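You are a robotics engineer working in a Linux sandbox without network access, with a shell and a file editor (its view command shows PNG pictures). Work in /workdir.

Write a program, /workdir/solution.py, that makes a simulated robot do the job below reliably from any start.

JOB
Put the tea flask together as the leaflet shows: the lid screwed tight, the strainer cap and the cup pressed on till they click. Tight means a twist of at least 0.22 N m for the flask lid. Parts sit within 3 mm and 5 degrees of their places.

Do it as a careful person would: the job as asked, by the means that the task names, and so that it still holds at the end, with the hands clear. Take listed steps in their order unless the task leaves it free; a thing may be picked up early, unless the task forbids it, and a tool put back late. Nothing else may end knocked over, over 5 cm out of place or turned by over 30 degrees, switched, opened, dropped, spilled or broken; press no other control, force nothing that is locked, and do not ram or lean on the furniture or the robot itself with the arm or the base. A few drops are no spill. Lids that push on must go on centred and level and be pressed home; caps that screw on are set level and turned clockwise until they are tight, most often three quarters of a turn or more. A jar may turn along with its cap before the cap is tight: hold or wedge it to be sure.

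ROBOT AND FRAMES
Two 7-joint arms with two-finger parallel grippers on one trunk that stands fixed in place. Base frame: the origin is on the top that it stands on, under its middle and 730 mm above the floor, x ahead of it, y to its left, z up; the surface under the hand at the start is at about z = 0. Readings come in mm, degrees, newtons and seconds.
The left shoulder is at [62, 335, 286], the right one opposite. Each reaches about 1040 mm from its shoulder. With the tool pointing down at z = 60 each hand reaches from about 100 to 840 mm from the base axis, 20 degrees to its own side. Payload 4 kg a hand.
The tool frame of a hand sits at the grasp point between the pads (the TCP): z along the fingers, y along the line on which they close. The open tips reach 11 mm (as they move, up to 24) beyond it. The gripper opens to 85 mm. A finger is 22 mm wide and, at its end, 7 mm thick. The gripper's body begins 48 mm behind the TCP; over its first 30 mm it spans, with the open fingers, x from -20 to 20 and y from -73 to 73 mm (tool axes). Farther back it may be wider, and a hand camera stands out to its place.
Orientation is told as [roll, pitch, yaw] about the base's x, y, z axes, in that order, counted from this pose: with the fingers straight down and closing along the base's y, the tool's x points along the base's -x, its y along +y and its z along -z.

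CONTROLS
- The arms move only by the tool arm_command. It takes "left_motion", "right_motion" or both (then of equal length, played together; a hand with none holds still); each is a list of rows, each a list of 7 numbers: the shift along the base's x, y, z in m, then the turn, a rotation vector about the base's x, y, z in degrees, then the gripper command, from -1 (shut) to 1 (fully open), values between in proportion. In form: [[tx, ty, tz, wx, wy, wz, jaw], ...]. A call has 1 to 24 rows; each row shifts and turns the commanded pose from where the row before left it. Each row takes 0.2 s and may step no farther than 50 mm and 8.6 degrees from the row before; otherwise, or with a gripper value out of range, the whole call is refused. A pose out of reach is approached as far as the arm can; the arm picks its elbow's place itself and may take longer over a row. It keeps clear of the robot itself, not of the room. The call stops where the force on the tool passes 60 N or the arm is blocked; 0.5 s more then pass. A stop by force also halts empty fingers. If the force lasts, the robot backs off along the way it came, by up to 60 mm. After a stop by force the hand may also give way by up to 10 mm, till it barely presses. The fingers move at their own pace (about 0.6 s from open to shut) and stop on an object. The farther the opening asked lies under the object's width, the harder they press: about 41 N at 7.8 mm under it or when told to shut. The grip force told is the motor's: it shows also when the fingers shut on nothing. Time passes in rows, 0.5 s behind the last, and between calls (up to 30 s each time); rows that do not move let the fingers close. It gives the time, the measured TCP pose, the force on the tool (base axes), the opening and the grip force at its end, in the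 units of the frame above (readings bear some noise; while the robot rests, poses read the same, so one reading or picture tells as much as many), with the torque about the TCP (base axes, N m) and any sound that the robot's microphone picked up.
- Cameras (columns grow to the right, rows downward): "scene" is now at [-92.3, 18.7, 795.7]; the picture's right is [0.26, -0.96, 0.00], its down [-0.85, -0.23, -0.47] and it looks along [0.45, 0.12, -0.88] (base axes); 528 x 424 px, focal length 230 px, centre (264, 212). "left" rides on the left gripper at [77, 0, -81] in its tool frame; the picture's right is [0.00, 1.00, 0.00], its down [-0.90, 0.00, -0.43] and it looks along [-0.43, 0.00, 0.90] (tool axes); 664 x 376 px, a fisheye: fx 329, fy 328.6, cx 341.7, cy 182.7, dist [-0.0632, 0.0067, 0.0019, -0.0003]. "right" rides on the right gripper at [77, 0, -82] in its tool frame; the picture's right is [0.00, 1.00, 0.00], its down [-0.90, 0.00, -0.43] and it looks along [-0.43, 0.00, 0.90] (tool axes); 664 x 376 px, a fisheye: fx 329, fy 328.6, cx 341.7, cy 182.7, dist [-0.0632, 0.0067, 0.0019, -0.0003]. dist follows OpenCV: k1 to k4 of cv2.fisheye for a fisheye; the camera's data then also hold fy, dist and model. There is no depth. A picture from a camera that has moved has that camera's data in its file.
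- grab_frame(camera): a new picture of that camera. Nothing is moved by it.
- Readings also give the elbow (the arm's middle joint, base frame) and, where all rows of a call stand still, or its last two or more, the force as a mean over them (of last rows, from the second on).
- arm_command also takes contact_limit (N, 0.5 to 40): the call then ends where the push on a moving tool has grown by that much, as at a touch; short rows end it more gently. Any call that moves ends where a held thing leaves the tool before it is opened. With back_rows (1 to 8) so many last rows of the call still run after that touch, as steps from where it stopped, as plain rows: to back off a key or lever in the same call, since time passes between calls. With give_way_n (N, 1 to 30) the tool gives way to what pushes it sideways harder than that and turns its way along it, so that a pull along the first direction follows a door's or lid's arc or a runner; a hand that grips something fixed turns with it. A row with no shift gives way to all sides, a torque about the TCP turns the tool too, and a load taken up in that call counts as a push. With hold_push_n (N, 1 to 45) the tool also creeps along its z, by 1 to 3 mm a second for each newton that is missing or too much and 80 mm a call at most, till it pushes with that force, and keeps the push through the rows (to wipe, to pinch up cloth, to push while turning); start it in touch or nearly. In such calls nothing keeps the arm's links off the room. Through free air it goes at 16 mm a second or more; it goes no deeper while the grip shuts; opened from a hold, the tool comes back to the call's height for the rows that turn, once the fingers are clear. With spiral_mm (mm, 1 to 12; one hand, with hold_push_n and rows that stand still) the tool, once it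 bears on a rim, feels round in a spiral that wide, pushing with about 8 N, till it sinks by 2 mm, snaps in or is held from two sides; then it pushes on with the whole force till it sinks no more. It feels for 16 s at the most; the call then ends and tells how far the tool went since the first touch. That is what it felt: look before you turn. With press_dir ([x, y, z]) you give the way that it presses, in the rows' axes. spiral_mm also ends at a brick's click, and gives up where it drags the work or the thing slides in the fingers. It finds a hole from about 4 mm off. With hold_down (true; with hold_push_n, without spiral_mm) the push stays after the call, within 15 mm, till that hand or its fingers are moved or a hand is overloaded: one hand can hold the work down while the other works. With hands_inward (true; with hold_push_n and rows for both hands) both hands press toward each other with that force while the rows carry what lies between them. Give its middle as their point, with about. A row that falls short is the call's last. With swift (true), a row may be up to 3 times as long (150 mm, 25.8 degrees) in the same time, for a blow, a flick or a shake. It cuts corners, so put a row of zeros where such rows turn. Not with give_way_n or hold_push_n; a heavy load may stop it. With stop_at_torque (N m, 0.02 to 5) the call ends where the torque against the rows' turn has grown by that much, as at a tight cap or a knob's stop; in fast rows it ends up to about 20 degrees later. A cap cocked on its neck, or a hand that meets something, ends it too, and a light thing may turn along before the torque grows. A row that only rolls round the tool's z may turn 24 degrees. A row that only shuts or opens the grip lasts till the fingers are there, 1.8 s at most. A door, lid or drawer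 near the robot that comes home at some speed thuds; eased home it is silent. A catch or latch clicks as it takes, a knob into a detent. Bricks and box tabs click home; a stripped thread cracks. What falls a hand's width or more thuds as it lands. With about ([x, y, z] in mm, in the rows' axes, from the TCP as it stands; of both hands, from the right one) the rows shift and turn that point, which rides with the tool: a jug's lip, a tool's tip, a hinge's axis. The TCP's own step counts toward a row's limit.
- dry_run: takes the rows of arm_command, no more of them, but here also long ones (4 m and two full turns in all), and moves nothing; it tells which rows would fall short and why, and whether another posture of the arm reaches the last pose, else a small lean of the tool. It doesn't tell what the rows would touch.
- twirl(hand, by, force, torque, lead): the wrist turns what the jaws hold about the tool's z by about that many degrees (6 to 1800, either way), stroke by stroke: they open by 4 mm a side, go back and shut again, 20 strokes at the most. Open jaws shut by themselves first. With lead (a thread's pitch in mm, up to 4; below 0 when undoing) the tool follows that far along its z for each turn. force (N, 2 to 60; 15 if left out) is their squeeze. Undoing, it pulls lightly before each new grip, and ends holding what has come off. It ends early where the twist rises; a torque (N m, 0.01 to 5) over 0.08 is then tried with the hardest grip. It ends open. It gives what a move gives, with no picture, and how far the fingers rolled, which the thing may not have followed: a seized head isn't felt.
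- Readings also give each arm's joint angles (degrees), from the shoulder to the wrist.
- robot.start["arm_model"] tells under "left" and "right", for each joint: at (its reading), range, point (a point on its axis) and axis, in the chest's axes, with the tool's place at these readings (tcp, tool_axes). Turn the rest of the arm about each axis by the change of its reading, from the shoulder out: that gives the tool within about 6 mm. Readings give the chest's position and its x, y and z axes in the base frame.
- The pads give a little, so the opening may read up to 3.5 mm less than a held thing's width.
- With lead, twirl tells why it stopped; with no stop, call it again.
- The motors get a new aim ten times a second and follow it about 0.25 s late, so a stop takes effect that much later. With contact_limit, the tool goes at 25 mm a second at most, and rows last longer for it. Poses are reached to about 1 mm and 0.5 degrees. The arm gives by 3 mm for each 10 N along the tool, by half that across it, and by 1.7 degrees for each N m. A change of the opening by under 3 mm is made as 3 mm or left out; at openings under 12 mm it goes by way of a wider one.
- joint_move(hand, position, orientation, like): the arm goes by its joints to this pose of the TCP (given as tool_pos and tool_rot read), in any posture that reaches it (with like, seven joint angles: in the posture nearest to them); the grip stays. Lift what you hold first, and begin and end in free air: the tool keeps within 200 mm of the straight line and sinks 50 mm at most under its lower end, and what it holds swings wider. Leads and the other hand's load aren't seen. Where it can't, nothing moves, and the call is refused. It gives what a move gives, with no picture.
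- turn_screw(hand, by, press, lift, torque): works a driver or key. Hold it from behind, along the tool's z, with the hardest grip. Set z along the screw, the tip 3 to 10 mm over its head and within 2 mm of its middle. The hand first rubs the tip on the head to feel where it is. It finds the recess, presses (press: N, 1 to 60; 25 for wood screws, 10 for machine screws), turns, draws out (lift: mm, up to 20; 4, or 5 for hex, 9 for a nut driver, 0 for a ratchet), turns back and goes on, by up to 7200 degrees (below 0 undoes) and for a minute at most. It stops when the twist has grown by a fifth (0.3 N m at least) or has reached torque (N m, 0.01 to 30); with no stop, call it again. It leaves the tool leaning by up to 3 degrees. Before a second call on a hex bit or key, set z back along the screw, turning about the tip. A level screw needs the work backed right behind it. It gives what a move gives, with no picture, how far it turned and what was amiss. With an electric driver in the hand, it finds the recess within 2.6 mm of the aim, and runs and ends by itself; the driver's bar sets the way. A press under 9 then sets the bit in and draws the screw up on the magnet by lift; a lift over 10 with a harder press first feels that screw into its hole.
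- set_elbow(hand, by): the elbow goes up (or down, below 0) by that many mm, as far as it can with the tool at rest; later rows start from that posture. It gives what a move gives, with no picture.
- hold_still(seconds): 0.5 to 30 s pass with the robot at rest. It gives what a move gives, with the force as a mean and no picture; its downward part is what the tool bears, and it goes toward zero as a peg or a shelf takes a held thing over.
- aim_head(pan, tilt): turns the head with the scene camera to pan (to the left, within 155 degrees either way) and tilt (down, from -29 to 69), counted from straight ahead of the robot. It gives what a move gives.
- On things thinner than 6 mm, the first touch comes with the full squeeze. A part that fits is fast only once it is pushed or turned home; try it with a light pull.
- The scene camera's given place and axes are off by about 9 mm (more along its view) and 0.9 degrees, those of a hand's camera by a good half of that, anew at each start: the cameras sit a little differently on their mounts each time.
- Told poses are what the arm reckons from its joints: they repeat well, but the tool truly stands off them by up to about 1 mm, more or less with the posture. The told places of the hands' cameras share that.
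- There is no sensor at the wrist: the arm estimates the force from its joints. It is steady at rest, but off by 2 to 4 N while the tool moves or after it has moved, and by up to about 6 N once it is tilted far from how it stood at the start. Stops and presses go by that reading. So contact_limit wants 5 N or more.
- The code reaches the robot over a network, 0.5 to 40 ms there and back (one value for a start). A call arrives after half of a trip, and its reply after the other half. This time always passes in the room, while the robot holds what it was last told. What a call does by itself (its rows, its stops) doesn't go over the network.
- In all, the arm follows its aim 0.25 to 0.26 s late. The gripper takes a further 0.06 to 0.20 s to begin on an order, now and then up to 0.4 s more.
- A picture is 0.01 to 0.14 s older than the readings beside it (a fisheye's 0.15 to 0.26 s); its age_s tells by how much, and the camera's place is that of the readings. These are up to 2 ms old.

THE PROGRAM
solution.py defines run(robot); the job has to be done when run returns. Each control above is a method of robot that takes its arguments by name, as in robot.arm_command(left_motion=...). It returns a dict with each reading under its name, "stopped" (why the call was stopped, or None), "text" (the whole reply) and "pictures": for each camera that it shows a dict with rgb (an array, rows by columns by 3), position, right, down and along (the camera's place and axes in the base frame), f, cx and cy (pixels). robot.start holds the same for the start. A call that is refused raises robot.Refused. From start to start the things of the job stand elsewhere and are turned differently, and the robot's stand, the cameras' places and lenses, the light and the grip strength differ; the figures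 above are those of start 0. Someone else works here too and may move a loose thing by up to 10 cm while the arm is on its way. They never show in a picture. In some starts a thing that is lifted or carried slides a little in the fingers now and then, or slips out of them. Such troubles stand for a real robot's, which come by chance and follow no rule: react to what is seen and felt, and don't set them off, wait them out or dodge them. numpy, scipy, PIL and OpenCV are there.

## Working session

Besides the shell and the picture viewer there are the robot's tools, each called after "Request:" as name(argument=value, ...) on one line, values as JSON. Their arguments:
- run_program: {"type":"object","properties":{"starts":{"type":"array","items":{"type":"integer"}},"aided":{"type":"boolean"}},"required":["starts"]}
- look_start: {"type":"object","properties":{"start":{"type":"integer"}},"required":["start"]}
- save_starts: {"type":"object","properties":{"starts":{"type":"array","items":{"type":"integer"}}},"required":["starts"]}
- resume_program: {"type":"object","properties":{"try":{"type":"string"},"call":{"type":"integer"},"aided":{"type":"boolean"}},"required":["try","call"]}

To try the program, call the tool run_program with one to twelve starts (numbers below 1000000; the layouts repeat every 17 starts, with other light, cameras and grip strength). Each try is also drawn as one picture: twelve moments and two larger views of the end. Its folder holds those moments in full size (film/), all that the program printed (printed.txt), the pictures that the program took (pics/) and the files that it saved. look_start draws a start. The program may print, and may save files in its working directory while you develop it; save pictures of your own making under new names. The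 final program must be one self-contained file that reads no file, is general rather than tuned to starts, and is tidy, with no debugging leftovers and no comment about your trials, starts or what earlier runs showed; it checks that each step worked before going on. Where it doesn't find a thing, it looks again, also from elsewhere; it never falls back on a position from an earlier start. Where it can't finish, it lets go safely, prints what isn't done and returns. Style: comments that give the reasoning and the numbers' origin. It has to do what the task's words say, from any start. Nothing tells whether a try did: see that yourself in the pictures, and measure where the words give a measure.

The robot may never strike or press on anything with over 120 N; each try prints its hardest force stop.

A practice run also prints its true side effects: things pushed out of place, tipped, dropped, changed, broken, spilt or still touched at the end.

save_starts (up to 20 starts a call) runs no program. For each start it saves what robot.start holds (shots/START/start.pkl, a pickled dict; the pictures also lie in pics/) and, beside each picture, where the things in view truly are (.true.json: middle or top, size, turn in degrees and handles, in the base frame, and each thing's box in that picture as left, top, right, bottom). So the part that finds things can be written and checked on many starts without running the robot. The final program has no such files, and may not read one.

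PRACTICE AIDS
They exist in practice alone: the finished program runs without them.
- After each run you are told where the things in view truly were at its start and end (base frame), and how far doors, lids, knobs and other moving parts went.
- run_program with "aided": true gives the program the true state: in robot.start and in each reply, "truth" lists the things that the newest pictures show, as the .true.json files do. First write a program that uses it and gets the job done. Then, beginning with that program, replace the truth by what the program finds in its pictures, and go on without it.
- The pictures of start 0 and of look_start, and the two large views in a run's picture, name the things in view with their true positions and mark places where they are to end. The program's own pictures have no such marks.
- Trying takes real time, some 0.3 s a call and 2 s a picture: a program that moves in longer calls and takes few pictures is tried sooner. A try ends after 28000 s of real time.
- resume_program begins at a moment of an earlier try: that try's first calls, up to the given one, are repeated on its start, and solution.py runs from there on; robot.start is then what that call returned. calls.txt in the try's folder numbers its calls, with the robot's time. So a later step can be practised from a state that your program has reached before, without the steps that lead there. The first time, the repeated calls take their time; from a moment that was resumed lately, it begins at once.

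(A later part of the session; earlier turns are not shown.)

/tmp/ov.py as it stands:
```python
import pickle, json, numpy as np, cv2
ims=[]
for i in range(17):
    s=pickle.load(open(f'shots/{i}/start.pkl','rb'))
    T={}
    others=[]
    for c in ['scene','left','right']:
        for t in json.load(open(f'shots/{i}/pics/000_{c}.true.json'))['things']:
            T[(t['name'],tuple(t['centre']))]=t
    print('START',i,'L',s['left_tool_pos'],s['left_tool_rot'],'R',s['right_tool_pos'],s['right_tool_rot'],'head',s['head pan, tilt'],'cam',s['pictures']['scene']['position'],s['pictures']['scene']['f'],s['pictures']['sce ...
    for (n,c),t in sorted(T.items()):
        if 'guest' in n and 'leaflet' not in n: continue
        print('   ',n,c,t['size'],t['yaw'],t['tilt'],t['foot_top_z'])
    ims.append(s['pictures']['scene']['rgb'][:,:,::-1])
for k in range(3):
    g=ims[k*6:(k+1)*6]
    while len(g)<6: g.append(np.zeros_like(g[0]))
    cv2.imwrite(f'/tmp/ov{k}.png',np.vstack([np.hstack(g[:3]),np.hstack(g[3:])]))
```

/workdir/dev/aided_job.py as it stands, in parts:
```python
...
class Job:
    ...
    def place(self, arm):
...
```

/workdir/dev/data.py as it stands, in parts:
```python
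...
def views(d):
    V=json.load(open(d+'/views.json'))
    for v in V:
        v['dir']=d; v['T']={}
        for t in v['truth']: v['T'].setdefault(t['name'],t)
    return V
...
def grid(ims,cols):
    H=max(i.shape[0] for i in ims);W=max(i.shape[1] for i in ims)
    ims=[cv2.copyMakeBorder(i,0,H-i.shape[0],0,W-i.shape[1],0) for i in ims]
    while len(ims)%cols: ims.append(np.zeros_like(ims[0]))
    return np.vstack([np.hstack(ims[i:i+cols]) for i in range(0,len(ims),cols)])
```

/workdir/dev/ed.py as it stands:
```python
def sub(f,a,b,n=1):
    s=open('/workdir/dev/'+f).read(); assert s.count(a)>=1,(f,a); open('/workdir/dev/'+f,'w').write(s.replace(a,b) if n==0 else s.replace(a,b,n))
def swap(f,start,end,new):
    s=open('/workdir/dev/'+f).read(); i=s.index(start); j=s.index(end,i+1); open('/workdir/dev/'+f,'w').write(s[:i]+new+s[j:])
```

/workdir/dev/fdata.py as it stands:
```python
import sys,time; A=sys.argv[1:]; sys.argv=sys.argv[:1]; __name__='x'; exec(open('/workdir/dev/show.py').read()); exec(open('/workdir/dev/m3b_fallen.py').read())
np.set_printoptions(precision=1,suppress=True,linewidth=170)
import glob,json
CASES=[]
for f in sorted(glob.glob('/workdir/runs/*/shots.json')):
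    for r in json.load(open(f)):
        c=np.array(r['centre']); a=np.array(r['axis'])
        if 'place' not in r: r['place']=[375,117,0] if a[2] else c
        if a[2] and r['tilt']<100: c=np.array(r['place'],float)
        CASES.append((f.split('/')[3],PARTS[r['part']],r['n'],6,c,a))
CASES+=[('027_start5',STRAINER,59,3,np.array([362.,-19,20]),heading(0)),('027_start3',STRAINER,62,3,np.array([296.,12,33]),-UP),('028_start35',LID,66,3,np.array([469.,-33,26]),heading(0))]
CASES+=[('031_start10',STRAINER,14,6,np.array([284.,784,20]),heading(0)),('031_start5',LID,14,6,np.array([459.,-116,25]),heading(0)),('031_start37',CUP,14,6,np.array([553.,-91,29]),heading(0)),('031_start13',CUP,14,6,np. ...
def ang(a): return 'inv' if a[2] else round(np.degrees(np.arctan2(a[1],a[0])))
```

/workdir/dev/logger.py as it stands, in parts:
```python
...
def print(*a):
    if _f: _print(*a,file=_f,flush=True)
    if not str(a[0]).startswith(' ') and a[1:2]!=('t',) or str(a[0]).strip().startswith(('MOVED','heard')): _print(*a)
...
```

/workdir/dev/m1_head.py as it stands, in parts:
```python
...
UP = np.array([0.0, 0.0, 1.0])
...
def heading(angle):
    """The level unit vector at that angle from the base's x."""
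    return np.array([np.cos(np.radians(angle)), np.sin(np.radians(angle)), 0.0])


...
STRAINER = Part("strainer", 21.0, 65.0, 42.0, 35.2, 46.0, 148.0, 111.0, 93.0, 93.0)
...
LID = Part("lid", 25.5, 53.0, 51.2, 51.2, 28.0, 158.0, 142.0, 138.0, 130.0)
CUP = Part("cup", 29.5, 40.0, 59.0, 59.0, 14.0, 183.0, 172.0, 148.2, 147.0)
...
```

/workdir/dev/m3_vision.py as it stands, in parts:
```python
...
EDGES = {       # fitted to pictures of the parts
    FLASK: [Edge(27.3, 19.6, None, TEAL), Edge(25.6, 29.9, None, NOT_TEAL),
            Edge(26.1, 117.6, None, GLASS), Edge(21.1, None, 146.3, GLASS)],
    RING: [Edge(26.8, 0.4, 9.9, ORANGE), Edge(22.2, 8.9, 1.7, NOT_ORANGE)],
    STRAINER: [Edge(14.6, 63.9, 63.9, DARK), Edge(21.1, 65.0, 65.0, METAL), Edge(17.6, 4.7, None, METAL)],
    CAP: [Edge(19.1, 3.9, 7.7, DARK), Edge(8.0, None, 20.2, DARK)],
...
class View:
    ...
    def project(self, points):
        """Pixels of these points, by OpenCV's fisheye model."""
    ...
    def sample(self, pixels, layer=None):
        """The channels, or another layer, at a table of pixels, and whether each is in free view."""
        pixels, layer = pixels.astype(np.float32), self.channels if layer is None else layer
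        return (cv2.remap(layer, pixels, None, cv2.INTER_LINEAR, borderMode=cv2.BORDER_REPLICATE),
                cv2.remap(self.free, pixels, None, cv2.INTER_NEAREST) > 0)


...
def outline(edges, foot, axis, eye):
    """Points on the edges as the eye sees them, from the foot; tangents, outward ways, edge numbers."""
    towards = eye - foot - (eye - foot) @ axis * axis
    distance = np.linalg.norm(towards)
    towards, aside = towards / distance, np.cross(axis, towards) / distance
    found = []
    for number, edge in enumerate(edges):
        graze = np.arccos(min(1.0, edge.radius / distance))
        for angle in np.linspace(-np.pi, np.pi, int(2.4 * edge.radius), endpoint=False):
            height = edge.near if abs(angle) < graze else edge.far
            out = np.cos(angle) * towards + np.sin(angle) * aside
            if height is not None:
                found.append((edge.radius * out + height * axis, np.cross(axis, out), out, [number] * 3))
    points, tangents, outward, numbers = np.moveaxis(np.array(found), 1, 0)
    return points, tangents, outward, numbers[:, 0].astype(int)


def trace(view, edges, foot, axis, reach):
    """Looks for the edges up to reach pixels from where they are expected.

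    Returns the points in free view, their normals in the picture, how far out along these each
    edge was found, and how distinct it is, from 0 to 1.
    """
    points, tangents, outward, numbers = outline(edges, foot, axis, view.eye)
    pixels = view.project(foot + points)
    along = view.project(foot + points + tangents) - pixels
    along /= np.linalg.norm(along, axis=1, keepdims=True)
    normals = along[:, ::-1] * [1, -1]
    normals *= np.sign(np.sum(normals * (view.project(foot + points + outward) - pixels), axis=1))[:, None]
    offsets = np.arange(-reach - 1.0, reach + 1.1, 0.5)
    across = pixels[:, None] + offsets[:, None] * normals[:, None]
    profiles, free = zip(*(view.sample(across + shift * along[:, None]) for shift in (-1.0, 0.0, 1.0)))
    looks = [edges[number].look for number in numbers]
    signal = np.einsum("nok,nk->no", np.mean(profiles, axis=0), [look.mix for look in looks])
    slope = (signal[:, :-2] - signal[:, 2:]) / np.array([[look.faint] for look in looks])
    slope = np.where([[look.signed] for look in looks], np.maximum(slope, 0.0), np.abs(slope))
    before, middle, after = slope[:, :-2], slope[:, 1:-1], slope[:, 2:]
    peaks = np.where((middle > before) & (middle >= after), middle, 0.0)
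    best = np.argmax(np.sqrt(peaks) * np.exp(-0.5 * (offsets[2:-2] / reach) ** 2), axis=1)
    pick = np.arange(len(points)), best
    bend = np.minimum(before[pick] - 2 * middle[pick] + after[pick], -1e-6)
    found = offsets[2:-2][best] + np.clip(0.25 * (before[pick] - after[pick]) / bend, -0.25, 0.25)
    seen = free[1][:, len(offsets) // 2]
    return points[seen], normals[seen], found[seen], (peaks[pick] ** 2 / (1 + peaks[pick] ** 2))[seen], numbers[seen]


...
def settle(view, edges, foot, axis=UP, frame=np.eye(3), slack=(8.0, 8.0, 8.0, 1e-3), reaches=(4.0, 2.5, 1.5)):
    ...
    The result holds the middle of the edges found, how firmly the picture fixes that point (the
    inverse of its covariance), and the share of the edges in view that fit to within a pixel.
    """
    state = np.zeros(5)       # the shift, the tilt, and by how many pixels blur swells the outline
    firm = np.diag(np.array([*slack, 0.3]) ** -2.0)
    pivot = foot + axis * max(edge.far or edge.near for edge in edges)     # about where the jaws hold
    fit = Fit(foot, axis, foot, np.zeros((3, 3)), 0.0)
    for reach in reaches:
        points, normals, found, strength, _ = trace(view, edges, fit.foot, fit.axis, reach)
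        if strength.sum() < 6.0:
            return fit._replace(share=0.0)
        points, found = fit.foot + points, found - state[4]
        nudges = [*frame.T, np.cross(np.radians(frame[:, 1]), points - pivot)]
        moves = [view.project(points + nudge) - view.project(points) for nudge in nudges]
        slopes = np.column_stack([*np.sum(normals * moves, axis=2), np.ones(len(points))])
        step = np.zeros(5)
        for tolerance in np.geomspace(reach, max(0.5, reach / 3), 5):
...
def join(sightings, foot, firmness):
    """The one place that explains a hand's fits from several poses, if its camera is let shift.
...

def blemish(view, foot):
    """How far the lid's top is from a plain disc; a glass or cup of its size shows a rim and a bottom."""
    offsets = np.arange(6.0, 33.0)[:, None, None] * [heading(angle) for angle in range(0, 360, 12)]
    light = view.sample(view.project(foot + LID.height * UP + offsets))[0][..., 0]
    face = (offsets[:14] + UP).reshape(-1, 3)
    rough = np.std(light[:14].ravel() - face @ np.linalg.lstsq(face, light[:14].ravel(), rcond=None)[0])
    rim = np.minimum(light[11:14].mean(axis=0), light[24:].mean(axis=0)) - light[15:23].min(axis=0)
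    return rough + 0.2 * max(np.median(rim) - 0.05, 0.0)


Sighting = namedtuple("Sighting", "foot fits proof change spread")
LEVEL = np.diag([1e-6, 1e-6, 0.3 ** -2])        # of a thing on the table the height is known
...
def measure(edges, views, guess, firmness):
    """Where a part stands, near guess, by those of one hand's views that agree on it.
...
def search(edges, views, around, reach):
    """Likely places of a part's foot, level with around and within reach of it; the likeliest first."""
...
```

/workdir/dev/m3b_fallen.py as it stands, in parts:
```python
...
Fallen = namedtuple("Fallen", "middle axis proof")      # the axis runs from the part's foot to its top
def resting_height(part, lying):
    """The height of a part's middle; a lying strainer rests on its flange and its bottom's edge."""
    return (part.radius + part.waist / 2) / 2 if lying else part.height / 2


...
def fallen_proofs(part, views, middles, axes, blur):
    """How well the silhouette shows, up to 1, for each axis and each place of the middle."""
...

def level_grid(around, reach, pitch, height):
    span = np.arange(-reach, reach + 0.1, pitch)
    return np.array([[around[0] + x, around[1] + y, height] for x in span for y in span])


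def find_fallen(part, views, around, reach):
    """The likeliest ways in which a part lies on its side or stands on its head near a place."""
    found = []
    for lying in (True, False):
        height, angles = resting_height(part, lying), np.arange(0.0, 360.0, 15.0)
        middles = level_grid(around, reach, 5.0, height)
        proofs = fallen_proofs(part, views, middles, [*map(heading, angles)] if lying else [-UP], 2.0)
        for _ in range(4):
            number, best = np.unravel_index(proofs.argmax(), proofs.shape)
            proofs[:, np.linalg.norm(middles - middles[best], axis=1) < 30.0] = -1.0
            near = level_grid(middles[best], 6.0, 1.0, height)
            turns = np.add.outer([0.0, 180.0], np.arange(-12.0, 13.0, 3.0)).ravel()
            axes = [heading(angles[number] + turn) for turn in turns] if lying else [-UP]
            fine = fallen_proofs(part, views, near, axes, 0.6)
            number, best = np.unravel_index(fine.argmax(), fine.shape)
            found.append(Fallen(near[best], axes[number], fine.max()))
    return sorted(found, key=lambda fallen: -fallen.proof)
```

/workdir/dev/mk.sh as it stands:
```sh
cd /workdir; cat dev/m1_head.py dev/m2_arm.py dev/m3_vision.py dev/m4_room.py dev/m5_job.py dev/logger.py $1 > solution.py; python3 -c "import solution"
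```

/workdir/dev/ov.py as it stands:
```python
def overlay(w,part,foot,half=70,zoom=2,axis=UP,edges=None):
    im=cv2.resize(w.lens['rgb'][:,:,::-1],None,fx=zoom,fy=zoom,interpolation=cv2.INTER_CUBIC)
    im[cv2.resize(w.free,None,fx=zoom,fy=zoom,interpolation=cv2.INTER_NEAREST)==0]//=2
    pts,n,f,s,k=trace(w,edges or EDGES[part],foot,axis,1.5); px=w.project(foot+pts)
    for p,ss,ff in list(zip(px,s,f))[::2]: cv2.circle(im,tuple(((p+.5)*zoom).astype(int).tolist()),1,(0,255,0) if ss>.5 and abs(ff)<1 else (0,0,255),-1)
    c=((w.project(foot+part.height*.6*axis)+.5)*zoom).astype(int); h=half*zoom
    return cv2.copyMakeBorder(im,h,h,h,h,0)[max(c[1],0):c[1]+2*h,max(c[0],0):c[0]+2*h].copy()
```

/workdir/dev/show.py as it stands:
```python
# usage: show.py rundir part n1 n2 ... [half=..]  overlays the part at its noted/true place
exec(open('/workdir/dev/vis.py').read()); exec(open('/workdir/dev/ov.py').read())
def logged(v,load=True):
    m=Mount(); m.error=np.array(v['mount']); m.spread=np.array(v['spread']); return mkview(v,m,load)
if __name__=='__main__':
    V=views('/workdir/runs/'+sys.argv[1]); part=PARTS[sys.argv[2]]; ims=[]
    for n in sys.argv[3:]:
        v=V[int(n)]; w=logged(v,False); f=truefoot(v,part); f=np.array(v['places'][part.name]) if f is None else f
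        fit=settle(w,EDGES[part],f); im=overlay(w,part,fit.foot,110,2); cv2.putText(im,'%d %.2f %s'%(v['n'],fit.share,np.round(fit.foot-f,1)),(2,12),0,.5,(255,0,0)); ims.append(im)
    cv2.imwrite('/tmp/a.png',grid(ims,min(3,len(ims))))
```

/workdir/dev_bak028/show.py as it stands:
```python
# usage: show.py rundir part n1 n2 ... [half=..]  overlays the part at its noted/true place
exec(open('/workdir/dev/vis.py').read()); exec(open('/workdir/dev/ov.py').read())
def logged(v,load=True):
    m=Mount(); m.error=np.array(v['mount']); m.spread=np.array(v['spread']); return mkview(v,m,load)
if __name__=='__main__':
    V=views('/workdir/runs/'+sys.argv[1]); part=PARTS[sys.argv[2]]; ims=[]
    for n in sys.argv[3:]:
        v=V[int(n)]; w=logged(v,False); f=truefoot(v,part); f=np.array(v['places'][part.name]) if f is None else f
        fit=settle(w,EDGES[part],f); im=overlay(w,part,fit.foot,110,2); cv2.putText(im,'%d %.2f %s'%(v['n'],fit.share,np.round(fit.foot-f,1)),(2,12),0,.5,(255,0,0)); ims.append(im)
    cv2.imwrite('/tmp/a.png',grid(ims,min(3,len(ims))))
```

View /tmp/a.png

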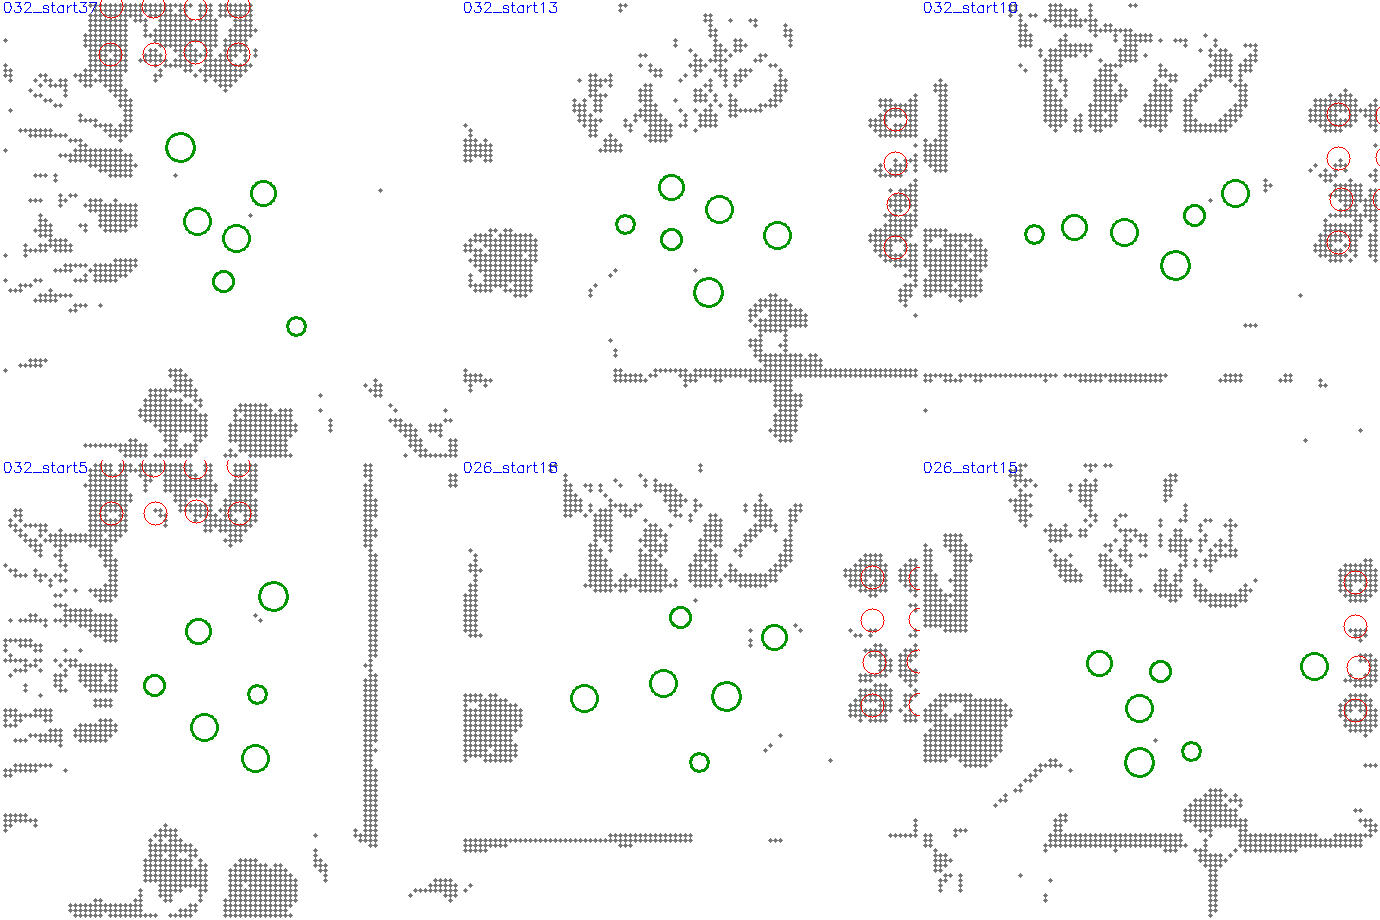

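```bash
cd /workdir/dev; python3 - <<'E'
from ed import *
s=open('m3b_fallen.py').read(); i=s.index('def level_grid')
s=s[:i]+'''def level_grid(around, reach, pitch, height):
    span = np.arange(-reach, reach + 0.1, pitch)
    return np.array([[around[0] + x, around[1] + y, height] for x in span for y in span])


def find_fallen(part, views, around, reach, doubts):
    """The likeliest ways in which a part lies on its side or stands on its head near a place.

    Doubts tells, for places and axes, how much of the proof something else would explain.
    """
    found = []
    for axes in ([heading(angle) for angle in range(0, 360, 15)], [-UP]):
        middles = level_grid(around, reach, 5.0, resting_height(part, lying=len(axes) > 1))
        doubt = doubts(middles, axes)
        proofs = fallen_proofs(part, views, middles, axes, 2.0) - doubt
        for _ in range(3):
            number, best = np.unravel_index(proofs.argmax(), proofs.shape)
            proofs[:, np.linalg.norm(middles - middles[best], axis=1) < 25.0] = -9.0
            turns = np.add.outer([0.0, 180.0], np.arange(-12.0, 13.0, 3.0)).ravel() if len(axes) > 1 else [0.0]
            near = level_grid(middles[best], 10.0, 1.0, middles[best, 2])
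            turned = Rotation.from_rotvec(np.outer(turns, UP), degrees=True).apply(axes[number])
            fine = fallen_proofs(part, views, near, turned, 0.6)
            number, nearest = np.unravel_index(fine.argmax(), fine.shape)
            found.append(Fallen(near[nearest], turned[number], fine.max() - doubt[best]))
    return sorted(found, key=lambda fallen: -fallen.proof)


def open_end(part, views, fallen):
    """Turns a lying lid's or cup's axis the right way round: its open end, the foot, looks darker."""
    def shade(way):
        view = max(views, key=lambda view: (view.eye - fallen.middle) @ way)
        disc = [way * part.height / 2 + part.radius * (across * np.cross(way, UP) + up * UP)
                for across in np.linspace(-0.6, 0.6, 9) for up in (0.0, 0.2, 0.4, 0.6)]
        table = [way * (part.height / 2 + 45.0) + across * np.cross(way, UP) for across in np.linspace(-40, 40, 36)]
        light = view.sample(view.project(fallen.middle + np.array([disc, table])))[0][..., 0]
        return np.subtract(*np.median(light, axis=1))

    return fallen.axis if shade(-fallen.axis) < shade(fallen.axis) else -fallen.axis
'''
open('m3b_fallen.py','w').write(s)
E
cat > ftest.py <<'E'
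exec(open('/workdir/dev/fdata.py').read())
for run,part,n,k,c,a in CASES:
    if run=='030_start37': continue
    if run=='028_start35': c=np.array([432.,-38,26])
    V=views('/workdir/runs/'+run); out=[]; old=[logged(v,False) for v in V[8:11]]; first=np.array(list(V[11]['places'].values()))
    if run.startswith('029'): first=np.array(list(V[10]['places'].values()))
    P={PARTS[k]:np.array(p) for k,p in V[n]['places'].items() if k!=part.name}
    def doubts(m,axes):
        d=np.maximum(fallen_proofs(part,old,m,axes,2.0).max(0),0)*(np.linalg.norm(m[:,None,:2]-first[:,:2],axis=-1).min(1)>50)
        for o,p in P.items(): d[np.linalg.norm((m-p)[:,:2],axis=1)<o.radius+12]=1
        return d
    for j in range(0,k,3):
        W=[logged(v,False) for v in V[n+j:n+j+3]]; t=time.time()
        F=find_fallen(part,W,np.array(V[n+j]['pose'][:3]),(300. if j==0 else 30.),doubts)
        ok=lambda f:np.linalg.norm((f.middle-c)[:2])<12 and bool(f.axis[2])==bool(a[2])
        good=[f for f in F if ok(f)][:1]; bad=[f for f in F if not ok(f)][:1]
        out.append(' '.join(['%.2f %s %s'%(f.proof,(f.middle-c)[:2],ang(f.axis)) for f in good]+['(%.2f %s %s)'%(f.proof,(f.middle-c)[:2].round(),ang(f.axis)) for f in bad])+' %.0fs'%(time.time()-t))
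    if part is not STRAINER and not a[2] and good: out.append('end %s'%ang(open_end(part,[logged(v,False) for v in V[n:n+k]],good[0])))
    print(run,part.name,ang(a),' | '.join(out),flush=True)
E
python3 ftest.py
```

```text
029_start13 strainer -54 0.37 [7.6 6.5] -54 (0.39 [298. 343.] 96) 8s | 0.42 [1.1 0.4] -54 (0.19 [-9. 12.] inv) 0s
029_start13 strainer inv 0.41 [ 0.8 -3.8] inv (0.43 [-219. -132.] 27) 8s | 0.56 [-1.6 -2.9] inv (0.13 [-10.  -2.] 9) 0s
030_start13 strainer -76 0.40 [-1.1 -1.7] -78 (0.39 [344. 210.] inv) 8s | 0.47 [ 0.4 -0.8] -75 (0.25 [-4. 14.] 105) 1s
030_start13 strainer inv 0.38 [2.4 2.1] inv (0.42 [131.  77.] inv) 9s | 0.54 [ 1. -1.] inv (0.16 [-25.  24.] inv) 1s
030_start13 lid -174 0.67 [0.3 0.8] 6 (0.33 [-167.   39.] inv) 6s | 0.59 [ 0.5 -0.2] -174 (0.27 [ 4. -1.] inv) 0s | end -174
030_start13 lid inv 0.57 [-3.2  0.1] inv (0.55 [ 236. -363.] inv) 7s | 0.62 [-4.7 -0.3] inv (0.33 [0. 2.] -33) 0s
030_start5 strainer -176 0.39 [-1.8  0.8] -171 (0.27 [-267.  159.] -141) 9s | 0.40 [-1.3  0.5] -174 (0.22 [15.  6.] inv) 1s
032_start13 strainer -56 0.36 [7.9 5.7] -63 (0.45 [ 106. -269.] inv) 9s | 0.41 [0.4 0. ] -57 (0.20 [-8. 14.] inv) 0s
032_start13 strainer inv 0.40 [-1.7  2.5] inv (0.47 [ 113. -271.] inv) 9s | 0.50 [0. 2.] inv (0.15 [-11.  -3.] 27) 1s
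032_start37 cup -68 0.80 [-1.5  2.1] -69 (0.47 [-4.  6.] inv) 5s | 0.79 [-1.3  2.3] 111 (0.33 [-0. -2.] inv) 0s | end -69
032_start37 cup inv 0.69 [-0.4  0.4] inv (0.41 [1. 3.] 81) 5s | 0.74 [-0.6  1.2] inv (0.39 [-1.  1.] 45) 0s
032_start5 cup -52 0.78 [-2.1  0.9] -51 (0.37 [-0. -0.] inv) 5s | 0.79 [-1.6  1.3] -51 (0.31 [-8.  9.] 129) 0s | end -51
032_start5 cup inv 0.65 [0.2 1.9] inv (0.47 [ 1. -0.] -48) 4s | 0.76 [-0.3  1.1] inv (0.41 [1. 0.] 99) 0s
032_start5 lid 43 0.58 [-2.  -1.1] 42 (0.46 [264. -21.] inv) 6s | 0.61 [-1.9  0.9] -138 (0.27 [-15.  16.] -135) 0s | end 42
032_start5 lid inv 0.68 [-0.7  1.6] inv (0.37 [-50. 267.] inv) 6s | 0.68 [-1.3  2.6] inv (0.29 [-8. -0.] -69) 0s
032_start5 strainer -9 (0.43 [ 274. -133.] inv) 8s | 0.39 [-0.7  0.5] -9 (0.14 [ -1. -21.] 171) 0s
027_start5 strainer 0 (0.49 [  54. -153.] inv) 9s
027_start3 strainer inv 0.49 [-1.  -1.4] inv (0.49 [   0. -217.] inv) 11s
028_start35 lid 0 0.64 [-0.3 -0.3] -27 (0.52 [310. -94.] inv) 6s | end 153
031_start10 strainer 0 0.40 [9.6 1.9] 117 (0.39 [ 300. -296.] -87) 9s | 0.43 [ 1.2 -1.1] 114 (0.24 [-4. 14.] inv) 0s
031_start5 lid 0 0.63 [0.  1.8] -120 (0.39 [280.  -8.] inv) 5s | 0.66 [-0.3  0.9] -117 (0.31 [-17.  10.] -117) 0s | end -117
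031_start37 cup 0 0.78 [-0.3  0.8] 135 (0.32 [-3.  4.] inv) 4s | 0.82 [-0.1  1.8] 135 (0.30 [-0.  2.] inv) 0s | end -45
031_start13 cup 0 0.73 [-0.2  1.5] -54 (0.44 [-1.  2.] inv) 4s | 0.79 [-0.4  0.1] -54 (0.31 [ 4. -4.] inv) 0s | end 126
```

```bash
cd /workdir/dev; cat > occ.py <<'E'
exec(open('/workdir/dev/fdata.py').read())
def busyness(views,places):
    busy=np.ones(len(places))
    for view in views:
        slope=np.linalg.norm(np.gradient(cv2.GaussianBlur(view.channels,(0,0),1.0),axis=(0,1)),axis=(0,3))
        layer=cv2.GaussianBlur((slope>0.02).astype(np.float32),(0,0),1.5)
        disc=np.array([r*heading(a) for r in (8.,17.,26.) for a in range(0,360,30)])
        e,free=view.sample(view.project(places[:,None]+disc),layer)
        busy=np.where(free.all(1),np.minimum(busy,e.mean(1)),busy)
    return busy
ims=[]
for run in ('032_start37','032_start13','032_start10','032_start5','026_start16','026_start15'):
    V=views('/workdir/runs/'+run); old=[v for v in V if 'survey' in v['tag']]; W=[logged(v,False) for v in old]
    for w in W: w.mount.error=np.array([v for v in V if v['side']==w.v['side']][-1]['mount'])
    P={PARTS[k]:np.array(p) for k,p in V[len(old)]['places'].items()}; mid=np.median(list(P.values()),axis=0)
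    T={}
    for v in V:
        for t in v['truth']:
            if 'guest' in t['name'] and 'leaflet' not in t['name']: T[tuple(t['centre'][:2])]=t['name']
    W=W[-3:]
    print(run,busyness(W,np.array([[*k,25.] for k in T if np.abs(k-mid[:2]).max()<520])).round(2).tolist())
    G=level_grid(mid,450.,6.,25.); b=busyness(W,G).reshape(151,151)[::-1,::-1]
    im=cv2.applyColorMap(cv2.resize((np.clip(b/.5,0,1)*255).astype(np.uint8),(460,460)),cv2.COLORMAP_JET); px=lambda p:(int(230-(p[1]-mid[1])/2),int(230-(p[0]-mid[0])/2))
    for part,f in P.items(): cv2.circle(im,px(f),int(part.radius/2),(255,255,255),2)
    for k in T: cv2.circle(im,px(k),12,(0,0,0),1)
    cv2.putText(im,run,(2,12),0,.5,(255,255,255)); ims.append(im)
cv2.imwrite('/tmp/a.png',grid(ims,3))
E
python3 occ.py
```

```text
032_start37 [0.34, 0.49, 0.47, 0.64, 0.35, 0.48, 0.65, 0.78]
032_start13 [0.37, 0.46, 0.46, 0.47, 1.0, 1.0, 1.0, 1.0]
032_start10 [1.0, 1.0, 0.57, 0.2, 0.39, 0.37, 0.46]
032_start5 [0.49, 0.43, 0.63, 0.25, 0.36, 0.41, 0.56, 0.64]
026_start16 [0.61, 1.0, 0.3, 0.14, 0.51, 0.44, 0.68, 0.44]
026_start15 [0.35, 0.61, 0.58, 0.82, 1.0, 1.0, 0.6, 1.0]
```

View /tmp/a.png

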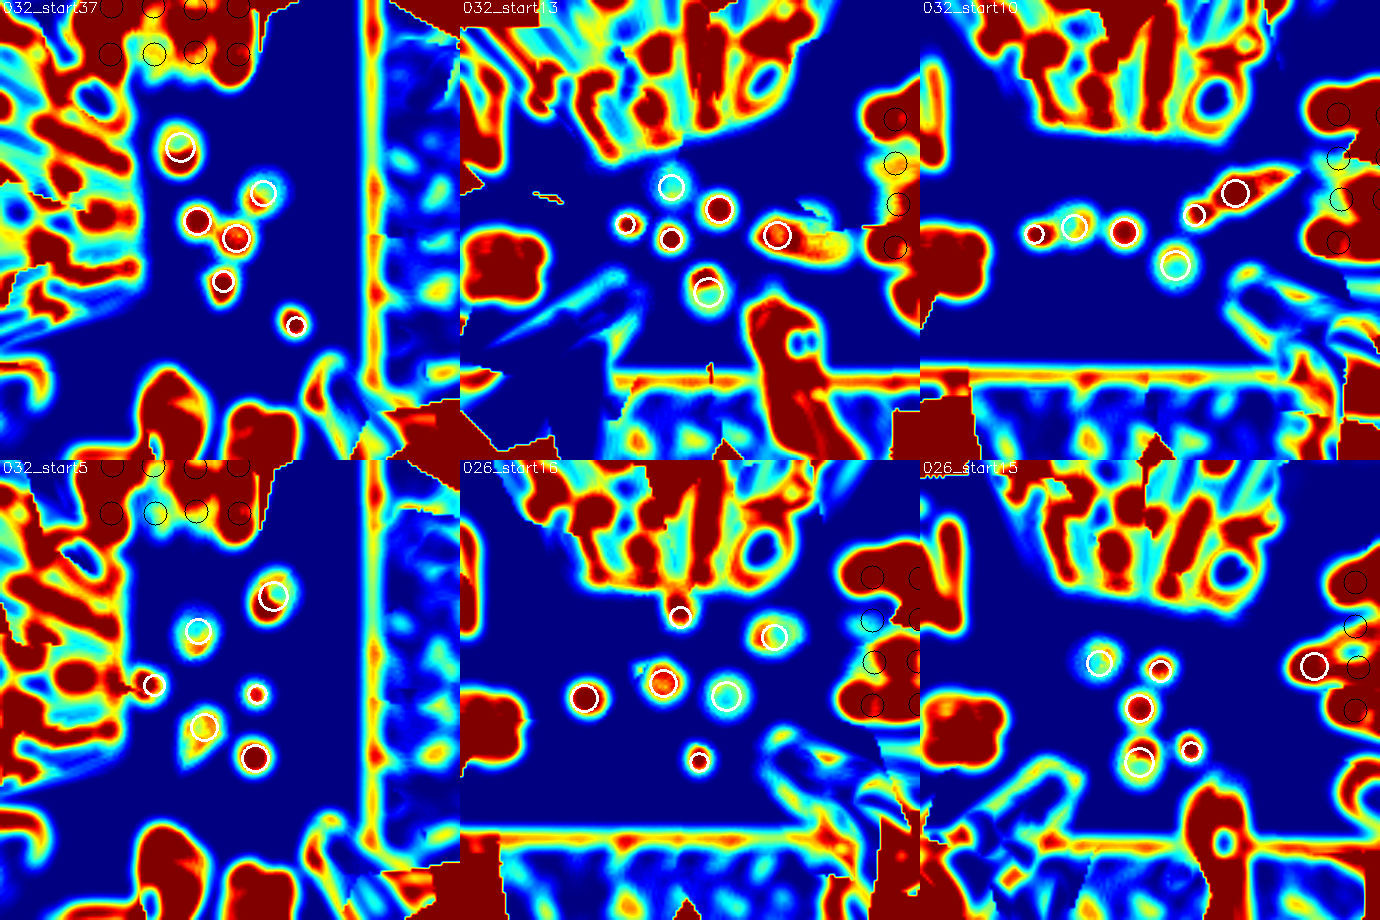

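```bash
cd /workdir/dev; python3 - <<'E'
from ed import *
# ---- vision
sub('m3_vision.py','''    """Points on the edges as the eye sees them, from the foot; tangents, outward ways, edge numbers."""''','''    """Points on the edges as the eye sees them, from the foot; tangents, outward ways, edge numbers."""''')
sub('m3_vision.py','(peaks[pick] ** 2 / (1 + peaks[pick] ** 2))[seen], numbers[seen]','(peaks[pick] ** 2 / (1 + peaks[pick] ** 2))[seen]')
sub('m3_vision.py','points, normals, found, strength, _ = trace','points, normals, found, strength = trace')
sub('ov.py','pts,n,f,s,k=trace','pts,n,f,s=trace')
swap('m3_vision.py','def blemish','Sighting =','''def blemish(view, part, foot):
    """How far a lid's or cup's top is from a plain disc; a glass, or one upside down, shows a rim."""
    offsets = np.arange(6.0, 33.0)[:, None, None] * [heading(angle) for angle in range(0, 360, 12)]
    offsets *= part.radius / LID.radius
    light = view.sample(view.project(foot + part.height * UP + offsets))[0][..., 0]
    face = (offsets[:14] + UP).reshape(-1, 3)
    rough = np.std(light[:14].ravel() - face @ np.linalg.lstsq(face, light[:14].ravel(), rcond=None)[0])
    rim = np.minimum(light[11:14].mean(axis=0), light[24:].mean(axis=0)) - light[15:23].min(axis=0)
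    return rough + 0.2 * max(np.median(rim) - 0.05, 0.0)


''')
E
cat > bl.py <<'E'
exec(open('/workdir/dev/fdata.py').read())
import collections
D=collections.defaultdict(list)
for run in sorted(glob.glob('/workdir/runs/028_*')+glob.glob('/workdir/runs/026_*')):
    V=views(run)
    for i,v in enumerate(V[:-3]):
        if v['tag'][:2] in (['look_round','inspect'],['look_round','survey']) and i>=8 and V[i+1]['tag']==v['tag']==V[i+2]['tag'] and (i==8 or V[i-1]['tag']!=v['tag']):
            for part in (CUP,LID):
                P=V[i+3]['places'].get(part.name)
                if P is not None and np.linalg.norm(np.array(P[:2])-v['pose'][:2])<(250 if i==8 else 40):
                    W=[logged(x,False) for x in V[i:i+3]]; s=measure(EDGES[part],W,np.array(P),LEVEL)
                    if len(s.fits)>1: D[part.name,v['tag'][1]].append(min(blemish(w,part,f.foot) for w,f in s.fits))
for k in D: print(k,np.sort(D[k]).round(3).tolist())
for run,part,n,k,c,a in CASES:
    if run=='030_start37': continue
    if run=='028_start35': c=np.array([432.,-38,26])
    V=views('/workdir/runs/'+run); out=[]
    for j in range(0,k,3):
        W=[logged(v,False) for v in V[n+j:n+j+3]]; s=max((measure(EDGES[part],W,g,LEVEL) for g in [c*[1,1,0],*search(EDGES[part],W,c*[1,1,0],40.)[:3]]),key=lambda s:s.proof)
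        out.append('%.2f/%d'%(s.proof,len(s.fits))+(' b%.3f'%min(blemish(w,part,f.foot) for w,f in s.fits) if s.fits and part is not STRAINER else ''))
    print(part.name,ang(a),out)
E
python3 bl.py
```

```text
('cup', 'survey') [0.004, 0.005, 0.005, 0.005, 0.005, 0.006, 0.006, 0.007, 0.007, 0.008, 0.008, 0.008, 0.009, 0.009]
('lid', 'survey') [0.001, 0.001, 0.001, 0.002, 0.002, 0.002, 0.004, 0.004, 0.005, 0.007, 0.007, 0.007, 0.008, 0.013]
('lid', 'inspect') [0.001, 0.001, 0.001, 0.002, 0.002, 0.003, 0.003, 0.009, 0.01]
('cup', 'inspect') [0.005, 0.007, 0.007, 0.008, 0.009, 0.009, 0.011, 0.012, 0.015, 0.016]
strainer -54 ['0.18/2', '0.13/1']
strainer inv ['0.21/2', '0.27/3']
strainer -76 ['0.28/3', '0.11/1']
strainer inv ['0.12/1', '0.11/1']
lid -174 ['0.28/2 b0.257', '0.12/1 b0.230']
lid inv ['0.60/3 b0.099', '0.54/3 b0.096']
strainer -176 ['0.23/2', '0.11/1']
strainer -56 ['0.17/2', '0.11/1']
strainer inv ['0.12/1', '0.10/1']
cup -68 ['0.24/2 b0.067', '0.21/2 b0.067']
cup inv ['0.80/3 b0.127', '0.67/3 b0.183']
cup -52 ['0.21/2 b0.074', '0.21/2 b0.078']
cup inv ['0.86/3 b0.139', '0.72/3 b0.171']
lid 43 ['0.13/1 b0.214', '0.11/1 b0.323']
lid inv ['0.77/3 b0.097', '0.77/3 b0.107']
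strainer -9 ['0.11/1', '0.17/2']
strainer 0 ['0.11/1']
strainer inv ['0.22/2']
lid 0 ['0.25/2 b0.258']
strainer 0 ['0.11/1', '0.10/1']
lid 0 ['0.21/2 b0.150', '0.11/1 b0.361']
cup 0 ['0.20/2 b0.119', '0.22/2 b0.073']
cup 0 ['0.23/2 b0.102', '0.09/1 b0.101']
```

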